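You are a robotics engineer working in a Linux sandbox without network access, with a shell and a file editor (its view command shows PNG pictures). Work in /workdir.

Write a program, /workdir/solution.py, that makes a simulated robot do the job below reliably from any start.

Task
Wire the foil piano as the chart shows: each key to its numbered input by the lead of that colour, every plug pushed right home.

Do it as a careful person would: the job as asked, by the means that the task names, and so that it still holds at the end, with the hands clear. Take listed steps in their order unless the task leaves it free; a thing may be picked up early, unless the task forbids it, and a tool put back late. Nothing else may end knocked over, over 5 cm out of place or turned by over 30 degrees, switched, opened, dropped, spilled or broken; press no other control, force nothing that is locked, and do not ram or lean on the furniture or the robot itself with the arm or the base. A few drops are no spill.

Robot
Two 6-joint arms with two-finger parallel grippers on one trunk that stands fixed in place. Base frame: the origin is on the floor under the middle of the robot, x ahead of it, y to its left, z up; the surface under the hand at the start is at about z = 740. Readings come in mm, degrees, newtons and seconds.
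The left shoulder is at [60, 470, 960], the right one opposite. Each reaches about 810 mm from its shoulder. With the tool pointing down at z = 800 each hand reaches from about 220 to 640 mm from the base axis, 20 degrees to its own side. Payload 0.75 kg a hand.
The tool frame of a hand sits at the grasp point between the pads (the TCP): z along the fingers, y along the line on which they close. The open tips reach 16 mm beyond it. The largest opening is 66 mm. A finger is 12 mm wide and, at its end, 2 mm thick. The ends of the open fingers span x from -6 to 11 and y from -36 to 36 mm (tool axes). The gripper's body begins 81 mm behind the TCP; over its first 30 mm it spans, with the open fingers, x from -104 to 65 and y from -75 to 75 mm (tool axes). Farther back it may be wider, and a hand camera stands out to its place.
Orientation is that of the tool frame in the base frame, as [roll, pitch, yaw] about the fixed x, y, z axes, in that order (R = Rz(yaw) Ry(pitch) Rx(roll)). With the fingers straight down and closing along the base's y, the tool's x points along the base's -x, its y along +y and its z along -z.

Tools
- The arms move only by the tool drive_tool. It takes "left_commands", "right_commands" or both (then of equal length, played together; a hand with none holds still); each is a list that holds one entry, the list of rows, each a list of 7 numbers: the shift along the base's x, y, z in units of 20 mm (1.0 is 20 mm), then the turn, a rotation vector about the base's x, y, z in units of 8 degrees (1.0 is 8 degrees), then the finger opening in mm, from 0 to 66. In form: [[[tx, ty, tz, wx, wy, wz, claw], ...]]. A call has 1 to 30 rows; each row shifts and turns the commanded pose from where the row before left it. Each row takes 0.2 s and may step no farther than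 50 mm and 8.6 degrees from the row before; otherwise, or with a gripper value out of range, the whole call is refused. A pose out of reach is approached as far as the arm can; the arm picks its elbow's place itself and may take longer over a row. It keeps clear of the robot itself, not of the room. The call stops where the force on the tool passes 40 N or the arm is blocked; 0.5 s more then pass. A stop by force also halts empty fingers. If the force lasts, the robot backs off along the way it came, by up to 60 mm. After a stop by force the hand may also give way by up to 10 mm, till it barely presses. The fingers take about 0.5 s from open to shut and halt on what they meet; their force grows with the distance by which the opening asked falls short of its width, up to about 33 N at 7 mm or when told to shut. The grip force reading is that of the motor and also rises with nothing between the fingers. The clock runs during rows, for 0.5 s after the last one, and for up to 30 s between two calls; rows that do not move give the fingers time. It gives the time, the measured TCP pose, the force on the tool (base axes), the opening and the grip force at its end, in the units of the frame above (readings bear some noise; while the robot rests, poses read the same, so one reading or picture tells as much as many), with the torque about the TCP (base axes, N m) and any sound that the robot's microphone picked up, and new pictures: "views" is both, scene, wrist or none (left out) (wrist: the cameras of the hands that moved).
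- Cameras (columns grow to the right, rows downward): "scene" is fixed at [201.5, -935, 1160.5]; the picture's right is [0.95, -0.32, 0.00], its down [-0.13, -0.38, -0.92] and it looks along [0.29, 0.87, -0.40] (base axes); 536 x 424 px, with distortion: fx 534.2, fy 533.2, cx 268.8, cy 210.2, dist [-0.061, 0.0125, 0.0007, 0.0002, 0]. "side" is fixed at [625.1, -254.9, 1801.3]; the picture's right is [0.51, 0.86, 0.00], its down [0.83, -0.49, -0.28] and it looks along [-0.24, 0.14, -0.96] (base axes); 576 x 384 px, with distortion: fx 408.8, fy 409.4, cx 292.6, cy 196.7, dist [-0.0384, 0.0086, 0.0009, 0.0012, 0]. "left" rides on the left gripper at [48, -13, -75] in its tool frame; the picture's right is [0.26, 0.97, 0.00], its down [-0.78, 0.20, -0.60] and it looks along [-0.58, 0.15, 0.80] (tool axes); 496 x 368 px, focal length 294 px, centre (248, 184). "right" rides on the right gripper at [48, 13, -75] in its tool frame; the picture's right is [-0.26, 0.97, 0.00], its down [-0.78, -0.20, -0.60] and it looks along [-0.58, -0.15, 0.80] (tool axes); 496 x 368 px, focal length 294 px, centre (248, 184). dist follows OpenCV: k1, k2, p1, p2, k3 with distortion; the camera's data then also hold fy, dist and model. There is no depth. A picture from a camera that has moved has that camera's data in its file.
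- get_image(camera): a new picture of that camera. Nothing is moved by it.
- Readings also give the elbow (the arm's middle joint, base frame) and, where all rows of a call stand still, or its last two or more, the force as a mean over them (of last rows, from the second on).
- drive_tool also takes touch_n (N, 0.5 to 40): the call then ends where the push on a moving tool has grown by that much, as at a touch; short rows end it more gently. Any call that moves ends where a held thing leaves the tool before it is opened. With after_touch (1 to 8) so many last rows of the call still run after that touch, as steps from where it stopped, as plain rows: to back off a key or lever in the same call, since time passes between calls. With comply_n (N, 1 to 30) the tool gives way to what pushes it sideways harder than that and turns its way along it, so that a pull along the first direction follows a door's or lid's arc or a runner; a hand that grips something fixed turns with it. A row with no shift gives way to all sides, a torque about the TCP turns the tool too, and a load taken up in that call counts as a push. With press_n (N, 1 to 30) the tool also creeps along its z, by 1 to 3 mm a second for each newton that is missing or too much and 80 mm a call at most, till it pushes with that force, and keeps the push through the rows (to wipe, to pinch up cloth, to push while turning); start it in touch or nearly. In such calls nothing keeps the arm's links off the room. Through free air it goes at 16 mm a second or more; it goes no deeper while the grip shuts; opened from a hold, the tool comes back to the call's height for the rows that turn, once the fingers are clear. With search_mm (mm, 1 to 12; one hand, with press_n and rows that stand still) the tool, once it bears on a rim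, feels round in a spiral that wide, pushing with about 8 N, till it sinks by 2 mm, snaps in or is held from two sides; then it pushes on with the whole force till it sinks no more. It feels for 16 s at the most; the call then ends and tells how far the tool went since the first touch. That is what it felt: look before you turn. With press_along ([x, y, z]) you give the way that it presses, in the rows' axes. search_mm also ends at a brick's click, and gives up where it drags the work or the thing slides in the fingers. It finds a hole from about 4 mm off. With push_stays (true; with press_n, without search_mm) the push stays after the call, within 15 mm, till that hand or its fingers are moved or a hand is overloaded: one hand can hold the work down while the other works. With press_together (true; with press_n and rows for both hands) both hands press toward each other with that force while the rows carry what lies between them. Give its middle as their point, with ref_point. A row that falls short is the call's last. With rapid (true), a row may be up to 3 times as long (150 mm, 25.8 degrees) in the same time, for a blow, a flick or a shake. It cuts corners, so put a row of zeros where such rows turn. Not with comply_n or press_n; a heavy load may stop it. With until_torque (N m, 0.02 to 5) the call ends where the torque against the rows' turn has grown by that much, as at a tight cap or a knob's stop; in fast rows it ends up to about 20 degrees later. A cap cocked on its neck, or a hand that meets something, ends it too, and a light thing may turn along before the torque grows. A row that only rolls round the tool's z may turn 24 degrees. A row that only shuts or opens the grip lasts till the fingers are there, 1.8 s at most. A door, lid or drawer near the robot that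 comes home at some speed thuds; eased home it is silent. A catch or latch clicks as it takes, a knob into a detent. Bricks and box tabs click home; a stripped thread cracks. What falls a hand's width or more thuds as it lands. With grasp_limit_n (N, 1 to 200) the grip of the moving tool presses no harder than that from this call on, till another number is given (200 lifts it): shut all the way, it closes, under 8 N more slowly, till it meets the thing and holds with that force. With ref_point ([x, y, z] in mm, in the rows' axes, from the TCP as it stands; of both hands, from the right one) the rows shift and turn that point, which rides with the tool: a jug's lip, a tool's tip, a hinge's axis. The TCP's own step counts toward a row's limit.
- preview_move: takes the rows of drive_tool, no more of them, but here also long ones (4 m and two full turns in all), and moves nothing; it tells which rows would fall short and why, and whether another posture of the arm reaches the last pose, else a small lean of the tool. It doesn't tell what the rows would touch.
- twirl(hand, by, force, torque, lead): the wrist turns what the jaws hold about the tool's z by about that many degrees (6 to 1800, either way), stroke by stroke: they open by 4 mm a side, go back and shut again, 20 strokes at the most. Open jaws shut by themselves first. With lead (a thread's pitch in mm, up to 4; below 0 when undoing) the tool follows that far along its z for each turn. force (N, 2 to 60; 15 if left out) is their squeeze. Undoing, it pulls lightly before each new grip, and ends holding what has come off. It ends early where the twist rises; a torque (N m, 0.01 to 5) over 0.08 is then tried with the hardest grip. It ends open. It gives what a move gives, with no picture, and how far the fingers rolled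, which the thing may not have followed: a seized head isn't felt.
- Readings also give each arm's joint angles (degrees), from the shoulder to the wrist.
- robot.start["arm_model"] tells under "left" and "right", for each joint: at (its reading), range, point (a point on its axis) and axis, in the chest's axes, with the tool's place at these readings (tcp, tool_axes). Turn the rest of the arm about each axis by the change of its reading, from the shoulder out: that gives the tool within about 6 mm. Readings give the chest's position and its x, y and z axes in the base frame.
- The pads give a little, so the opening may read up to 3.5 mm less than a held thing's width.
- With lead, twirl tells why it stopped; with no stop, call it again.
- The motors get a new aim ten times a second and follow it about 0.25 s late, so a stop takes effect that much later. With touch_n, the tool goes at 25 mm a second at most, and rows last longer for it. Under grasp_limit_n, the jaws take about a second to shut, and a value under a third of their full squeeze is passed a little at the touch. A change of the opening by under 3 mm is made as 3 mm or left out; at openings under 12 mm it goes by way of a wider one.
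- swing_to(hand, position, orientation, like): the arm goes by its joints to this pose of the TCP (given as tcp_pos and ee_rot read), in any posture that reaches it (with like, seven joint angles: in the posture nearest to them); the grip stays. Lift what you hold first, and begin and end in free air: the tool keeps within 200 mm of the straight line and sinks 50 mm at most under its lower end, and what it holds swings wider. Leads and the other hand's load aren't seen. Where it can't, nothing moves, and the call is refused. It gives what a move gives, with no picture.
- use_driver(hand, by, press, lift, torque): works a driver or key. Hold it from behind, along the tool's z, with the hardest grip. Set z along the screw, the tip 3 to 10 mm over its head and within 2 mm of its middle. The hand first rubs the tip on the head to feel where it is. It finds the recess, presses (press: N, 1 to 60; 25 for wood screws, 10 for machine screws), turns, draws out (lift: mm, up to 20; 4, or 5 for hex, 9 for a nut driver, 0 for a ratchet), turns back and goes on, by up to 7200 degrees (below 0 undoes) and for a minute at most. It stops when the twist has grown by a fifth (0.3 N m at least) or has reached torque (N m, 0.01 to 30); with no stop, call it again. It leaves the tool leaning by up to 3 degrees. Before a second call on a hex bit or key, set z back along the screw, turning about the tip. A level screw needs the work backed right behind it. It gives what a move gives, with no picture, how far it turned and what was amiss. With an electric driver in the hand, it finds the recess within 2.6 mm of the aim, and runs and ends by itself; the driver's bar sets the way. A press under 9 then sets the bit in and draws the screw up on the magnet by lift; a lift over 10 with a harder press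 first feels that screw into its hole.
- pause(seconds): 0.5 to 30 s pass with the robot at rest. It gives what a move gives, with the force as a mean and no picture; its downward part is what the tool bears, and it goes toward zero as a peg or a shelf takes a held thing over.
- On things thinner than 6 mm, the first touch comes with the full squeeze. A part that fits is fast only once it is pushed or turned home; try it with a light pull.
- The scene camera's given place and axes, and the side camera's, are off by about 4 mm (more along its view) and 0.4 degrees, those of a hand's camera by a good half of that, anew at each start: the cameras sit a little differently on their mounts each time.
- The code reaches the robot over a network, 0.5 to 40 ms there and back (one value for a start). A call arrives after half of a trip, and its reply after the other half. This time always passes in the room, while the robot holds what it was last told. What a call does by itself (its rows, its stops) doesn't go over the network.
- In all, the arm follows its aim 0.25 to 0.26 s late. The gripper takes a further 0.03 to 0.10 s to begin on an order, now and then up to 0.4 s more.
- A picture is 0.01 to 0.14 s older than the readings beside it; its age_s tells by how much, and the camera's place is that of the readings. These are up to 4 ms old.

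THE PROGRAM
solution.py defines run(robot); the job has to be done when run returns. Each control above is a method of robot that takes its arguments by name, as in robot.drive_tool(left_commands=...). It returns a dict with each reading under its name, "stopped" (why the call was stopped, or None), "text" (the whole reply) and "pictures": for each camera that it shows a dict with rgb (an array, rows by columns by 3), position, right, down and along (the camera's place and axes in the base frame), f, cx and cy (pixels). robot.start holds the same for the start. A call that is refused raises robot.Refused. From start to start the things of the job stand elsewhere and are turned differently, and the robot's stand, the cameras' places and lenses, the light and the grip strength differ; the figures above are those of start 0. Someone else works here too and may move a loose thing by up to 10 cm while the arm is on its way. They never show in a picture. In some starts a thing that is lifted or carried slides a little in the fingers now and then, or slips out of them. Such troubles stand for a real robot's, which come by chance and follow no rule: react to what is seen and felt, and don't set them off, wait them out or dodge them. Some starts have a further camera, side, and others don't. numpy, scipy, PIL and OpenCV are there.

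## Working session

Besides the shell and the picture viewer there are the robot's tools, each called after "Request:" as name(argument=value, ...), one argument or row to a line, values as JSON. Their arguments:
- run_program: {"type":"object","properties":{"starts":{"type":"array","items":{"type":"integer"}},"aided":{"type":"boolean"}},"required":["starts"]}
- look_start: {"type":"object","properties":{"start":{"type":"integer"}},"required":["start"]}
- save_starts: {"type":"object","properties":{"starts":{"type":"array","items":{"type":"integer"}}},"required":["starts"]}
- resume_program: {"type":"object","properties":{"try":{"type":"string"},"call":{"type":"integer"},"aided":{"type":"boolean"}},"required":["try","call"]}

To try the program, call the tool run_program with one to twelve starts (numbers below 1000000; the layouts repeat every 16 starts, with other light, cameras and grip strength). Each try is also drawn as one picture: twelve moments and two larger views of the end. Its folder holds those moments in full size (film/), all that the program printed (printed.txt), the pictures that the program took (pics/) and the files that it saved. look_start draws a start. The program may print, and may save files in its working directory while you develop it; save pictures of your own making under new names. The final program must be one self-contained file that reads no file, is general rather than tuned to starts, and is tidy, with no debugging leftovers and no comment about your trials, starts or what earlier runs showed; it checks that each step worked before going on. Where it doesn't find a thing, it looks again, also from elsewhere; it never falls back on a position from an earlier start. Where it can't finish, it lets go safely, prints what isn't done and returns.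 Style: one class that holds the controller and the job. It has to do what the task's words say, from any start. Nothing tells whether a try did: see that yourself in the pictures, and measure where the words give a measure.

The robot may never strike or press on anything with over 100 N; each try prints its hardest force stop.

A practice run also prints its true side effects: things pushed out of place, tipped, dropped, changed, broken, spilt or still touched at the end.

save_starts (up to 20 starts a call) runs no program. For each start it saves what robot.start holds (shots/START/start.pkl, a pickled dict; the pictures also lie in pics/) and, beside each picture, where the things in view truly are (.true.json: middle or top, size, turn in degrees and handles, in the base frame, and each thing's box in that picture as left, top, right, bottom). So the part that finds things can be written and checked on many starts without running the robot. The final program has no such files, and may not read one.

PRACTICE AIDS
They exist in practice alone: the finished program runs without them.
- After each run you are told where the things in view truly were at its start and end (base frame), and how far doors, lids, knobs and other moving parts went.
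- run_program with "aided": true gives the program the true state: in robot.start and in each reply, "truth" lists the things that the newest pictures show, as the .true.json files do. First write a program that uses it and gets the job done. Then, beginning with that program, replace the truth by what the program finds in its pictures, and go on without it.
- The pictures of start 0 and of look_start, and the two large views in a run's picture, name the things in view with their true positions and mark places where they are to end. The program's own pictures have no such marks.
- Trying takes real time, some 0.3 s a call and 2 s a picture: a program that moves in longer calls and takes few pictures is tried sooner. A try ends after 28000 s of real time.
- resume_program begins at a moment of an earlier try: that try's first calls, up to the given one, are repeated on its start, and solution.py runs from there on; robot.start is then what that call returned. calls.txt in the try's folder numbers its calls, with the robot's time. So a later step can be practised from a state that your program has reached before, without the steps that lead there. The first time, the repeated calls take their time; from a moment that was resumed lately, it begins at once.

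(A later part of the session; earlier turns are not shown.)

```bash
cd /workdir && cat mk.sh && wc -l src/* && cat src/p0_head.py src/p1_arm.py
```

```text
#!/bin/sh
cd /workdir; cat src/p[0-9]_*.py src/${1:-dev}.py > solution.py
   69 src/dev.py
   39 src/dev0.py
  132 src/p0_head.py
  172 src/p1_arm.py
  338 src/p2_see.py
  195 src/p3_plug.py
  216 src/p4_fetch.py
  309 src/p5_insert.py
   68 src/x_push.py
   20 src/x_stiff.py
 1558 total
"""Wires the foil piano as its chart shows.

The hands first photograph the socket rings from several sides, which tells both where the piano
stands and how each arm's readings are off. Every plug is then picked up from above, swivelled in
a light grip against the piano's front edge until its pin leads the fingers, and pushed home.

Lengths are in mm and angles in degrees. The piano's own frame has x from the keys to the inputs,
y to the left and z as in the room.
"""
import itertools
from types import SimpleNamespace

import cv2
import numpy as np
from scipy.optimize import least_squares
from scipy.spatial.transform import Rotation

SIDE = {"left": -1, "right": 1}
OTHER = {"left": "right", "right": "left"}
UP = np.array([0.0, 0.0, 1.0])

# The arm: link lengths, working ranges of the joints and the play that friction leaves them.
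UPPER_ARM, FOREARM, HAND = np.array([60.0, 0.0, 300.0]), 300.0, 199.7
FLANGE = np.array([[0.0, 0.0, 1.0], [0.0, 1.0, 0.0], [-1.0, 0.0, 0.0]])
JOINT_MIN = np.array([-100.0, -60.0, 30.0, -110.0, 12.0, -171.0])
JOINT_MAX = np.array([130.0, 66.0, 168.0, 110.0, 121.0, 171.0])
JOINT_PLAY = np.array([0.22, 0.7, 0.3, 0.25, 0.25, 0.25])
JOINT_STIFFNESS = np.array([120.0, 200.0, 225.0, 55.0, 68.0, 25.0])  # N m per radian
GRIPPER_HULL = np.array([[x, s * y, z] for s in (-1, 1) for x, y, z in (
    (-104, 35, -96), (-104, 35, -140), (65, 35, -81), (25, 75, -81), (-25, 75, -81),
    (40, 40, -200), (-40, 40, -200))], float)
FINGER_OUTLINE = np.array([[20, 40, -25], [10, 1, 17], [-5, 0, 16], [-13, 0, -50]], float)

# The piano: five key sockets, then five inputs, each row from left to right.
TABLE_Z, BOARD_Z, BOARD_HALF = 740.0, 758.0, 140.0
SOCKETS = np.array([[x, y, z] for x, z in ((-13.0, 780.2), (78.0, 792.0))
                    for y in (100, 50, 0, -50, -100)])
SOCKET_NAMES = "CDEFG12345"
MARKS = np.r_[SOCKETS, SOCKETS - [24, 0, 0]]  # the sockets' rings, then their printed labels
HOLE_RADIUS, RING_RADIUS = 2.4, 7.4

# The leads: hue and saturation, and a plug's measures from the middle of its body.
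COLOURS = {"red": (1, 0.78), "yellow": (44, 0.87), "green": (135, 0.63), "blue": (222, 0.76),
           "purple": (272, 0.63)}
PLUG_RADIUS, BODY_HALF, PIN_TIP, CONE_END = 6.0, 13.5, 27.5, -23.5
PADS = np.array([3.0, 0.0, 9.5])
HIDDEN_WIDTH_ERROR = 2.0  # the pads cover a held plug's flanks, so it looks that much farther off

# The steps of a push: newtons, and how the plug is rocked forward and sideways meanwhile.
PUSHES = ((8, 0, 0), (13, 0, 0), (16, 0, 0), (17, 3, 0), (17, -3, 0), (17, 0, 2.5), (17, 0, -2.5),
          (18, 6, 0), (18, -6, 0), (20, 0, 0), (20, 3, 3), (20, 3, -3), (20, -3, -3), (20, -3, 3))

# Points on a plug's edges: how far along it, at what radius, how far across, which way the end
# face they lie on looks (0 on a flank), 1 if they show only on a face in sight, 1 if they are
# edges of colour rather than of brightness, and their weight.
EDGES = np.array([(along, radius, side * across, *kind) for side in (-1, 1)
                  for alongs, radius, acrosses, *kind in (
    (np.linspace(-11.5, 11.5, 9), 6.0, [6.0], 0, 0, 1, 1.0),
    ([-18.0], 3.3, [3.3], 0, 0, 1, 1.0),
    ([-21.0], 2.9, [2.9], 0, 0, 1, 1.0),
    ([20.0, 22.0, 24.0], 1.8, [1.8], 0, 0, 0, 0.5),
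    ([PIN_TIP], 1.0, [0.1, 0.5], 1, 0, 0, 1.0),
    ([BODY_HALF], 6.0, [2.4, 3.0, 3.6, 4.2, 4.8], 1, 0, 1, 1.0),
    ([BODY_HALF], 6.0, [0.8, 2.2, 3.6], 1, 1, 0, 0.7),
    ([-BODY_HALF], 6.0, [4.5, 4.9, 5.3], -1, 0, 1, 1.0),
    ([-BODY_HALF], 6.0, [0.8, 2.2, 3.4, 4.4], -1, 1, 0, 0.7),
    ([-BODY_HALF], 3.8, [0.8, 2.2], -1, 1, 0, 0.5),
    ([CONE_END], 2.6, [0.5, 1.5], -1, 1, 0, 0.7)) for along in alongs for across in acrosses])


def turn(axis, degrees):
    """Rotation matrix about axis 0, 1 or 2; an array of angles gives a stack of them."""
    angle = np.radians(degrees)
    i, j = (axis + 1) % 3, (axis + 2) % 3
    matrix = np.zeros(np.shape(angle) + (3, 3))
    matrix[..., axis, axis] = 1
    matrix[..., i, i] = matrix[..., j, j] = np.cos(angle)
    matrix[..., j, i] = np.sin(angle)
    matrix[..., i, j] = -matrix[..., j, i]
    return matrix


def facing(yaw, tilt):
    """Tool axes with the camera behind the fingers, which point down and by tilt along yaw."""
    return turn(2, yaw) @ turn(1, 180 - tilt)


def norm(vectors):
    return np.linalg.norm(vectors, axis=-1)


def unit(vectors):
    return vectors / norm(vectors)[..., None]


def bearing(vector):
    return np.degrees(np.arctan2(vector[1], vector[0]))


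def wrap(degrees):
    return (degrees + 180) % 360 - 180


class PianoWirer:
    """Controller and job."""

    def __init__(self, robot):
        self.robot = robot
        self.reading = dict(robot.start)
        chest = np.round(robot.start["chest position"])
        self.shoulder = {hand: chest + robot.start["arm_model"][hand]["point"][1] for hand in SIDE}
        self.grip = {hand: 66.0 for hand in SIDE}
        self.play = {hand: np.zeros(6) for hand in SIDE}
        self.mount = {}
        for hand in SIDE:
            place, axes = self.read_pose(hand)
            eye, eye_axes = self.given_camera(robot.start["pictures"][hand])
            self.mount[hand] = axes.T @ (eye - place), axes.T @ eye_axes
        # Per hand: six joint offsets, then the shift and the turn of its camera on the mount.
        self.error = {hand: np.zeros(12) for hand in SIDE}
        self.white = {hand: np.ones(3, np.float32) for hand in SIDE}
        self.board = None
        self.lost = False
        self.former_boards = []
        self.sightings = []
        self.labels = {}
        self.filled = {}
        self.lying = {}
        self.caught = {}
        self.heard = set()
        self.force = self.friction = np.zeros(3)

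    # ---------------------------------------------------------------- kinematics

    def forward(self, hand, joints):
        """Place and axes of the TCP; joints may be a stack."""
        side, q = SIDE[hand], np.moveaxis(joints, -1, 0)
        waist = turn(2, side * q[0])
        fore = waist @ turn(1, q[1] + q[2] - 90)
        wrist = self.shoulder[hand] + waist @ turn(1, q[1]) @ UPPER_ARM + FOREARM * fore[..., 0]
        axes = fore @ turn(0, side * q[3]) @ turn(1, q[4]) @ turn(0, side * q[5]) @ FLANGE
        return wrist + HAND * axes[..., 2], axes

    def inverse(self, hand, place, axes):
        """Joint angles for a pose; beyond its reach the arm comes out stretched."""
        side, upper = SIDE[hand], norm(UPPER_ARM)
        wrist = place - HAND * axes[:, 2] - self.shoulder[hand]
        far = min(norm(wrist), upper + FOREARM - 0.1)
        rise = np.degrees(np.arcsin(wrist[2] / norm(wrist)))
        above, below = np.degrees(np.arccos(np.clip(
            [(far ** 2 + a * a - b * b) / (2 * a * far)
             for a, b in ((upper, FOREARM), (FOREARM, upper))], -1, 1)))
        shoulder = bearing(UPPER_ARM[::2]) - rise - above
        elbow = 90 - shoulder - rise + below
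        m = (turn(2, bearing(wrist)) @ turn(1, below - rise)).T @ axes @ FLANGE.T
        return np.array([side * bearing(wrist), shoulder, elbow,
                         side * bearing([-m[2, 0], m[1, 0]]),
                         bearing([m[0, 0], norm(m[1:, 0])]),
                         side * bearing([m[0, 2], m[0, 1]])])

    def read_pose(self, hand):
        angles = self.reading[hand + "_ee_rot"]
        return (np.array(self.reading[hand + "_tcp_pos"], float),
                Rotation.from_euler("xyz", angles, degrees=True).as_matrix())

    def joints(self, hand):
        """Where the joints truly are."""
        return self.inverse(hand, *self.read_pose(hand)) + self.error[hand][:6]

    def pose(self, hand):
        return self.forward(hand, self.joints(hand))

    def to_room(self, points, board=None):
        x, y, yaw = self.board if board is None else board
        return np.asarray(points, float) @ turn(2, yaw).T + [x, y, 0]

    def to_board(self, points):
        x, y, yaw = self.board
        return (np.asarray(points, float) - [x, y, 0]) @ turn(2, yaw)

    def strain(self, hand, place, axes):
        """How awkward a pose is; infinite if it is out of reach or the gripper has no room."""
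        q = self.inverse(hand, place, axes) - self.error[hand][:6]
        if (q < JOINT_MIN).any() or (q > JOINT_MAX).any():
            return np.inf
        hull = place + GRIPPER_HULL @ axes.T
        floor = np.full(len(hull), TABLE_Z + 25)
        if self.board is not None:
            x, y, z = self.to_board(hull).T
            floor[np.maximum(abs(x), abs(y)) < BOARD_HALF + 15] = BOARD_Z + 20
            floor[(x > -55) & (abs(y) < BOARD_HALF)] = 802
            floor[(x > -30) & (abs(y) < BOARD_HALF)] = 835
            floor[x > BOARD_HALF + 28 + 0.25 * (z - TABLE_Z)] = np.inf
        if (hull[:, 2] < floor).any():
            return np.inf
        return (max(0, 50 - q[2]) / 10) ** 2 + (max(0, 30 - q[4]) / 8) ** 2 + (q[3] / 70) ** 4

    def easiest(self, hand, options):
        """The cheapest workable one of the (cost, place, axes) options as a pose, or None."""
        best, lowest = None, np.inf
        for cost, place, axes in sorted(options, key=lambda option: option[0]):
            if cost >= lowest:
                break
            cost += self.strain(hand, place, axes)
            if cost < lowest:
                best, lowest = (place, axes), cost
        return best

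    # ---------------------------------------------------------------- motion

    def send(self, hand, rows, **how):
        """Plays rows of shift and turn with the present grip; returns why they were stopped."""
        for first in range(0, len(rows), 30):
            part = [[*map(float, row), self.grip[hand]] for row in rows[first:first + 30]]
            reply = self.robot.drive_tool(**{hand + "_commands": [part]}, **how)
            self.reading.update(reply)
            self.heard |= {sound for sound in ("snap", "pop") if sound in reply["text"]}
            self.force = np.array(reply.get(hand + "_mean force") or reply[hand + "_wrist_force"])
            if reply["stopped"]:
                self.play[hand] = np.zeros(6)
                return reply["stopped"]
        return None

    def set_grip(self, hand, opening, **how):
        self.grip[hand] = float(opening)
        self.send(hand, np.zeros((3, 6)), **how)

    def follow(self, hand, poses, step=30.0, **how):
        """Moves straight from pose to pose, taking up the joints' play wherever they reverse."""
        q, play, offset = self.joints(hand), self.play[hand], self.error[hand][:6]
        q[5] += 360 * round((self.reading[hand + "_joint angles"][6] - q[5]) / 360)
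        aims = [q - offset + JOINT_PLAY * play]
        for end, end_axes in poses:
            start, axes = self.forward(hand, q)
            roll, last = q[5], self.inverse(hand, end, end_axes)
            last[5] = wrap(last[5] - offset[5]) + offset[5]
            count = int(np.ceil(max(norm(end - start) / step, abs(last - q).sum() / 9, 1)))
            for share in np.arange(1, count + 1) / count:
                along = unit(axes[:, 2] + share * (end_axes[:, 2] - axes[:, 2]))
                goal = self.inverse(hand, start + share * (end - start),
                                    np.stack([along, along, along], 1))
                goal[5] = roll + share * (last[5] - roll)
                play = np.clip(play + (goal - q) / 0.06, -1, 1)
                q = goal
                aims.append(q - offset + JOINT_PLAY * play)
        self.play[hand] = play
        return self.send(hand, self.rows_through(hand, np.array(aims), "touch_n" not in how), **how)

    def rows_through(self, hand, joints, rest=True):
        """Rows that lead from one set of joint angles to the next, then give the arm time."""
        places, axes = self.forward(hand, joints)
        turns = Rotation.from_matrix(axes[1:] @ axes[:-1].transpose(0, 2, 1)).as_rotvec(True)
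        rows = []
        for shift, spin in zip(np.diff(places, axis=0), turns):
            parts = int(max(norm(shift) / 48, norm(spin) / 8.4)) + 1
            rows += [np.r_[shift / 20, spin / 8] / parts] * parts
        return rows + [np.zeros(6)] * 3 * rest

    def bear(self, hand, tip, axes, force):
        """Turns the tool to axes about a point of it and makes that point meet this force.

        The soft joints are each sent ahead by what the lacking force will bend them.
        """
        q = self.joints(hand)
        places, turned = self.forward(hand, q + np.eye(7, 6, -1) * 0.01)
        tips = places + turned @ tip
        levers = (tips[1:] - tips[0]) / np.radians(10)
        ahead = wrap(self.inverse(hand, tips[0] - axes @ tip, axes) - q)
        ahead -= np.degrees(levers @ ((force - self.force) * [0.8, 0.8, 1]) / JOINT_STIFFNESS)
        self.play[hand] = np.zeros(6)
        self.send(hand, self.rows_through(hand, np.linspace(q, q + ahead, 4)))

    def settle(self, hand, place, axes, within=1.0):
        """Corrects the pose until the TCP is that near; returns whether it got there."""
        for _ in range(5):
            now, now_axes = self.pose(hand)
            askew = np.degrees(Rotation.from_matrix(now_axes.T @ axes).magnitude())
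            if norm(place - now) <= within and askew <= 1.5 * within:
                return True
            if self.follow(hand, [(place, axes if askew > within else now_axes)]):
                return False
        return norm(place - self.pose(hand)[0]) <= 3 * within

    def travel(self, hand, place, axes, height=None, within=None):
        """Goes to a pose by way of a height that clears whatever stands in between."""
        now, now_axes = self.pose(hand)
        if height is None:
            line = self.to_board(np.linspace(now, place, 12)) if self.board is not None else None
            crossing = line is None or ((line[:, 0] > -90) & (abs(line[:, 1]) < 175)).any()
            height = 880 if crossing else 820
        poses = [(point + UP * (height - point[2]), turned)
                 for point, turned in ((now, now_axes), (place, axes)) if point[2] < height]
        if place[2] < height:
            stopped = self.follow(hand, poses) or self.follow(hand, [(place, axes)], 15)
        else:
            stopped = self.follow(hand, poses + [(place, axes)])
        return not stopped and (within is None or self.settle(hand, place, axes, within))

    def park(self, hand):
        place = self.shoulder[hand] + [215, 0, 40]
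        if norm(self.pose(hand)[0] - place) > 40:
            self.grip[hand] = 66.0
            self.travel(hand, place, facing(0, 0))
```

```bash
cd /workdir && cat src/p2_see.py
```

```text
    # ---------------------------------------------------------------- cameras

    @staticmethod
    def given_camera(picture):
        u, _, v = np.linalg.svd(np.array([picture[k] for k in ("right", "down", "along")]).T)
        return np.array(picture["position"], float), u @ v

    def eye_on_tool(self, hand, error=None):
        error = self.error[hand] if error is None else error
        place, axes = self.mount[hand]
        return place + error[6:9], Rotation.from_rotvec(error[9:], True).as_matrix() @ axes

    def eye_in_room(self, hand, joints, error=None):
        error = self.error[hand] if error is None else error
        place, axes = self.forward(hand, joints + error[:6])
        eye, eye_axes = self.eye_on_tool(hand, error)
        return place + axes @ eye, axes @ eye_axes

    def snap(self, hand):
        """A new picture of a hand's camera, with the joint readings that belong to it."""
        picture = self.robot.get_image(camera=hand)["pictures"][hand]
        eye, eye_axes = self.given_camera(picture)
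        axes = eye_axes @ self.mount[hand][1].T
        view = SimpleNamespace(
            hand=hand, rgb=np.asarray(picture["rgb"], np.uint8), focal=picture["f"],
            centre=np.array([picture["cx"], picture["cy"]], float),
            joints=self.inverse(hand, eye - axes @ self.mount[hand][0], axes),
            opening=self.reading[hand + "_opening"])
        view.gray = cv2.cvtColor(view.rgb, cv2.COLOR_RGB2GRAY).astype(np.float32)
        view.eye = self.eye_in_room(hand, view.joints)
        return view

    @staticmethod
    def project(view, points, eye=None):
        place, axes = view.eye if eye is None else eye
        seen = (points - place) @ axes
        return view.centre + view.focal * seen[..., :2] / np.maximum(seen[..., 2:], 1.0)

    @staticmethod
    def on_level(view, pixels, z):
        """Where the rays through these pixels meet the height z."""
        flat = (np.asarray(pixels, float) - view.centre) / view.focal
        rays = np.concatenate([flat, np.ones_like(flat[..., :1])], -1) @ view.eye[1].T
        return view.eye[0] + rays * (z - view.eye[0][2]) / np.minimum(rays[..., 2:], -0.05)

    @staticmethod
    def sample(image, pixels):
        """The image's values at an array of pixels, zero outside it."""
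        table = np.asarray(pixels, np.float32).reshape((-1,) + ((1,) + np.shape(pixels))[-2:])
        values = cv2.remap(image, table, None, cv2.INTER_LINEAR)
        return values.reshape(np.shape(pixels)[:-1] + image.shape[2:])

    def clear(self, view):
        """1 where the fingers don't hide the view."""
        mask = np.ones(view.rgb.shape[:2], np.float32)
        for side in (-1, 1):
            outline = FINGER_OUTLINE * [1, side, 1] + [0, side * view.opening / 2, 0]
            outer, tip, heel, inner = self.project(view, outline, self.eye_on_tool(view.hand))
            corners = [tip + 900 * unit(outer - tip), tip, heel, heel + 900 * unit(inner - heel)]
            cv2.fillPoly(mask, [np.int32(corners)], 0)
        return cv2.erode(mask, np.ones((7, 7)), borderValue=0)

    def chroma(self, view):
        """Saturation and hue of each pixel as a complex number."""
        rgb = cv2.GaussianBlur(view.rgb / self.white[view.hand], (0, 0), 0.6)
        hue, saturation, value = np.moveaxis(cv2.cvtColor(rgb, cv2.COLOR_RGB2HSV), -1, 0)
        return saturation * np.clip(value / 14, 0, 1) * np.exp(1j * np.radians(hue))

    def likeness(self, view, colour):
        """1 for a pixel of a lead's colour, 0 for a grey one."""
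        hue, saturation = COLOURS[colour]
        ratio = self.chroma(view) / (saturation * np.exp(1j * np.radians(hue)))
        return np.clip(1 - np.hypot(np.minimum(ratio.real - 1, 0), 1.5 * ratio.imag), 0, 1)

    def tint(self, view, colour):
        """How much light of a lead's hue each pixel has; unlike saturation it blurs evenly."""
        rgb = cv2.GaussianBlur(view.rgb / self.white[view.hand], (0, 0), 0.6)
        light = rgb @ np.exp(1j * np.radians(np.array([0, 120, 240]) - COLOURS[colour][0]))
        return np.float32(np.maximum(light.real - 0.7 * abs(light.imag), 0))

    def from_above(self, view, image, middle, half, cell, yaw=0.0):
        """A level square round middle as seen from above, and the room's point of each cell."""
        steps = np.arange(-round(half / cell), round(half / cell) + 1) * cell
        square = np.stack(np.meshgrid(steps, steps, [0.0], indexing="ij"), -1)[:, :, 0]
        points = middle + square @ turn(2, yaw).T
        return self.sample(image, self.project(view, points)), points

    @staticmethod
    def summit(score, points, i, j):
        """The point between the cells at which the score peaks near cell i, j."""
        fine = [(a - c) / (2 * min(a - 2 * b + c, -1e-9))
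                for a, b, c in (score[i - 1:i + 2, j], score[i, j - 1:j + 2])]
        return points[i, j] + fine @ (points[[i + 1, i], [j, j + 1]] - points[i, j])

    def vantage(self, hand, target, distance, yaw=None, tilt=-10.0, lead=24.0):
        """A pose from which the camera sees target, lead degrees ahead of the fingers' way."""
        eye = self.eye_on_tool(hand)[0]
        ray = unit(turn(1, -lead) @ UP - [0, eye[1] / distance, 0])
        yaw = bearing(target - self.shoulder[hand]) / 2 if yaw is None else yaw
        options = []
        for more_yaw, more_tilt, share in itertools.product(
                range(-60, 61, 15), range(-16, 49, 8), (1.0, 0.85, 1.2)):
            axes = facing(yaw + more_yaw, tilt + more_tilt)
            place = target - axes @ (ray * distance * share + eye)
            if place[2] > self.top_near(place) + 35 and abs(tilt + more_tilt) <= 36:
                cost = (more_yaw / 20) ** 2 + (more_tilt / 12) ** 2 + 4 * abs(share - 1)
                options.append((cost, place, axes))
        return self.easiest(hand, options)

    def top_near(self, place):
        """Height of what may stand under the fingers there."""
        if self.board is None:
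            return 850
        x, y, _ = self.to_board(place)
        return 835 if x > -70 and abs(y) < BOARD_HALF + 20 else BOARD_Z

    def look(self, hand, target, distance, **how):
        """A picture of target from about that far, or None if the hand can't get one."""
        pose = self.vantage(hand, np.asarray(target, float), distance, **how)
        if pose is None:
            return None
        self.park(OTHER[hand])
        self.grip[hand] = 66.0
        self.travel(hand, *pose)
        return self.snap(hand)

    # ---------------------------------------------------------------- the piano

    def rings(self, view, middle, half, cell):
        """(pixel, point) of each ring within a square on the level of a socket row, best first."""
        image, points = self.from_above(view, view.gray, middle, half + 11, cell)
        steps = np.arange(-round(10 / cell), round(10 / cell) + 1) * cell
        radius = np.hypot(*np.meshgrid(steps, steps))
        blur = max(0.2, 0.45 * norm(middle - view.eye[0]) / view.focal)
        hole, ring = (1 / (1 + np.exp((radius - edge) / blur))
                      for edge in (HOLE_RADIUS, RING_RADIUS))
        weight = np.clip((9.6 - radius) / cell + 0.5, 0, 1)
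        weight /= weight.sum()
        zones = np.stack([hole, ring - hole, 1 - ring])
        sums = np.stack([cv2.filter2D(image, cv2.CV_64F, zone * weight) for zone in zones], -1)
        shades = sums @ np.linalg.inv(np.einsum("aij,bij,ij->ab", zones, zones, weight))
        mean = sums.sum(-1)
        spread = cv2.filter2D(image * image, cv2.CV_64F, weight) - mean ** 2
        score = ((shades * sums).sum(-1) - mean ** 2) / (spread + 4)
        hole, ring, face = np.moveaxis(shades, -1, 0)
        if middle[2] < SOCKETS[:, 2].mean():
            likely = (face > hole + 25) & (face > ring - 15)
        else:
            likely = ring > face + 10
        peaks = likely & (ring > hole + 8) & (score > 0.72)
        peaks &= score == cv2.dilate(score, np.ones((7, 7)))
        peaks &= abs(points - middle).max(-1) <= half
        found = []
        for i, j in sorted(np.argwhere(peaks), key=lambda at: -score[tuple(at)]):
            point = self.summit(score, points, i, j)
            rim = self.project(view, point + [[8, 0, 0], [-8, 0, 0], [0, 8, 0], [0, -8, 0]])
            if (rim > 0).all() and (rim < view.rgb.shape[1::-1]).all():
                found.append((self.project(view, point), point))
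        return found

    def learn_labels(self):
        """Keeps a picture of each socket's label, for they stay in sight as the sockets fill."""
        views = {id(view): view for view, *_ in self.sightings}.values()
        layers = [np.dstack([view.gray, self.clear(view)]) for view in views]
        for mark in range(len(SOCKETS), len(MARKS)):
            patches = [self.from_above(view, layer, self.to_room(MARKS[mark]), 11, 0.5,
                                       self.board[2])[0] for view, layer in zip(views, layers)]
            patches = [(patch[..., 0] - patch[..., 0].mean()) / (patch[..., 0].std() + 1)
                       for patch in patches if patch[..., 1].min() > 0.9]
            if patches:
                self.labels[mark] = np.median(patches, axis=0)

    def label(self, view, mark, reach):
        """(pixel, point) of a label within reach of its place as a list, empty if it isn't seen."""
        image, points = self.from_above(view, view.gray, self.to_room(MARKS[mark]), reach + 11, 0.5,
                                        self.board[2])
        score = cv2.matchTemplate(image, self.labels[mark], cv2.TM_CCOEFF_NORMED)
        i, j = np.add(np.unravel_index(score[1:-1, 1:-1].argmax(), np.subtract(score.shape, 2)), 1)
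        if score[i, j] < max(0.8, score[i - 1:i + 2, j - 1:j + 2].max()):
            return []
        point = self.summit(score, points[22:, 22:], i, j)
        return [(self.project(view, point), point)]

    def match_marks(self, view, middle):
        """The ways to lay the piano on most rings and labels in view, as (pose, {mark: pixel})."""
        seen = [(k, pixel, point) for row in (0, 5) for pixel, point in
                self.rings(view, np.r_[middle[:2], SOCKETS[row, 2]], 240, 0.8)[:8]
                for k in range(row, row + 5) if k not in self.filled]
        seen += [(k, *found) for k in self.labels for found in self.label(view, k, 130)]
        labelled = [(k, complex(*point[:2]), pixel) for k, pixel, point in seen]
        pattern = MARKS[:, 0] + 1j * MARKS[:, 1]
        ways = {}
        for (k, a, _), (m, b, _) in itertools.combinations(labelled, 2):
            if k == m or a == b:
                continue
            scale = (a - b) / (pattern[k] - pattern[m])
            if abs(abs(scale) - 1) > 0.15 or abs(np.angle(scale, True)) > 60:
                continue
            origin = a - scale * pattern[k]
            hits = {n: pixel for n, at, pixel in labelled
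                    if abs(origin + scale * pattern[n] - at) < 7}
            ways[frozenset((n, *pixel) for n, pixel in hits.items())] = (
                np.array([origin.real, origin.imag, np.angle(scale, True)]), hits)
        most = max(map(len, ways), default=0)
        return [way for key, way in ways.items() if len(key) == most]

    def calibrate(self):
        """Fits the arms' errors and the piano's poses to all marks sighted so far."""
        spread = np.tile([0.8, 0.6, 0.6, 2.5, 2.0, 2.5, 2.0, 2.0, 3.5, 0.2, 0.2, 0.2], 2)
        boards = np.array(self.former_boards + [self.board])
        data = [[np.array(column) for column in zip(*(
            (view.joints, stand, MARKS[mark], (pixel - view.centre) / view.focal)
            for view, stand, mark, pixel in self.sightings if view.hand == hand))]
            for hand in SIDE]

        def misfit(x):
            poses = x[24:].reshape(-1, 3)
            parts = [x[:24] / spread, ((poses - boards) / [100, 100, 5]).ravel()]
            for hand, error, columns in zip(SIDE, (x[:12], x[12:24]), data):
                if columns:
                    joints, stands, marks, rays = columns
                    eyes, axes = self.eye_in_room(hand, joints, error)
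                    points = np.einsum("nij,nj->ni", turn(2, poses[stands, 2]), marks)
                    points[:, :2] += poses[stands, :2]
                    seen = np.einsum("ni,nij->nj", points - eyes, axes)
                    off = (seen[:, :2] / seen[:, 2:] - rays).ravel() / 0.002
                    parts.append(off / (1 + off ** 2) ** 0.25)
            return np.concatenate(parts)

        x = least_squares(misfit, np.r_[self.error["left"], self.error["right"], boards.ravel()],
                          x_scale="jac", max_nfev=30).x
        self.error, self.board = dict(zip(SIDE, (x[:12], x[12:24]))), x[-3:]
        self.former_boards = list(x[24:-3].reshape(-1, 3))

    def note(self, view, found):
        """Takes the {mark: pixel} of one picture into the calibration."""
        stand = len(self.former_boards)
        self.sightings = [sighting for sighting in self.sightings if sighting[0] is not view]
        self.sightings += [(view, stand, mark, pixel) for mark, pixel in found.items()]
        self.calibrate()
        view.eye = self.eye_in_room(view.hand, view.joints)

    def sight(self, view, reach):
        """{mark: pixel} of the marks that are seen within reach of their places and agree."""
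        found = {}
        for mark, point in enumerate(self.to_room(MARKS)):
            if mark in self.filled or norm(point - view.eye[0]) > 400:
                continue
            if mark < len(SOCKETS):
                seen = self.rings(view, point, reach, 0.4 if reach < 12 else 0.8)
            else:
                seen = self.label(view, mark, reach) if mark in self.labels else []
            for pixel, at in seen[:1]:
                found[mark] = pixel, at - point
        shift = np.median([off for _, off in found.values()], axis=0) if found else None
        return {mark: pixel for mark, (pixel, off) in found.items()
                if norm(off - shift) < 1.5 + reach / 3}

    def track(self, view):
        """Fits the piano's pose to the marks near their places; returns whether there are any."""
        found = self.sight(view, 8)
        if not found:
            return False
        marks, pixels, before = MARKS[list(found)], np.array(list(found.values())), self.board

        def misfit(x):
            """Unknowns: the change of the piano's pose and the error in the camera's height."""
            eye = view.eye[0] + x[3] * UP, view.eye[1]
            off = self.project(view, self.to_room(marks, before + x[:3]), eye) - pixels
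            return np.r_[off.ravel() / 0.7, x / [4, 4, 1, 0.8]]

        x = least_squares(misfit, np.zeros(4), loss="soft_l1").x
        self.say('   track', sorted(found), x, 'res', abs(misfit(x)[:-4]).max())
        self.board = before + x[:3]
        return True

    def locate(self, view):
        """Like track, but also finds a piano that has been moved a good way."""
        ways = self.match_marks(view, self.to_room([30, 0, 0]))
        if len(ways) == 1 and len(ways[0][1]) > max(3, len(self.sight(view, 8)) + 1):
            self.say('   piano moved?', ways[0][0] - self.board, sorted(ways[0][1]))
            self.board = ways[0][0]
        return self.track(view)

    def find_piano(self, hand):
        """Looks round until the marks in one picture fit the piano in only one way."""
        if self.board is None:
            spots = [np.array([x, y, 780.0]) for y in (-70, 70, -210, 210) for x in (440, 350, 530)]
        else:
            spots = [self.to_room([x, y, 780]) for y in (0, -90, 90) for x in (0, -90, 80)]
        for spot in spots:
            for distance in (300, 270, 330):
                view = self.look(hand, spot, distance, yaw=0, tilt=0, lead=15)
                ways = self.match_marks(view, spot) if view else []
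                if not ways or len(ways[0][1]) < 3:
                    break
                board, hits = ways[0]
                if len(ways) == 1 and len(hits) >= (4 if self.labels else 6):
                    self.former_boards += [] if self.board is None else [self.board]
                    self.board = board
                    self.note(view, hits)
                    return True
                middle = np.mean([board for board, _ in ways], axis=0)
                spot = self.to_room([-13, 0, 780], middle)
        return False

    def calibrate_hand(self, hand):
        """Photographs the sockets with the wrist turned every way."""
        side, views = SIDE[hand], []
        for yaw, tilt, distance, across in (
                (10, 10, 260, 0), (-25, -5, 200, -50), (-60, 15, 190, -60), (15, -25, 190, -60),
                (35, 30, 150, 0), (75, 20, 170, -30), (110, -15, 180, -60), (160, -20, 190, -60),
                (180, 15, 170, -70), (90, 5, 150, -100), (70, 0, 240, -40)):
            target = self.to_room([25, across * side, 785])
            view = self.look(hand, target, distance, yaw=yaw * side, tilt=tilt, lead=22)
            if view:
                views.append(view)
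                ways = self.match_marks(view, target)
                if len(ways) == 1 and len(ways[0][1]) >= 6:
                    self.note(view, ways[0][1])
        if not any(view.hand == hand for view, *_ in self.sightings) and not self.find_piano(hand):
            return False
        for reach in (16, 3):
            used = 0
            for view in views:
                view.eye = self.eye_in_room(hand, view.joints)
                found = self.sight(view, reach)
                if len(found) >= 3:
                    self.note(view, found)
                    used += 1
        faces = [self.sample(view.rgb, self.project(view, self.to_room(SOCKETS[k] + [0, y, 0])))
                 for view, _, k, _ in self.sightings if view.hand == hand and k < 5
                 for y in (-14, 14)]
        shades = [face / face.mean() for face in faces if 40 < face.max() < 250]
        if shades:
            self.white[hand] = np.median(shades, axis=0).astype(np.float32)
        return used >= 4
```

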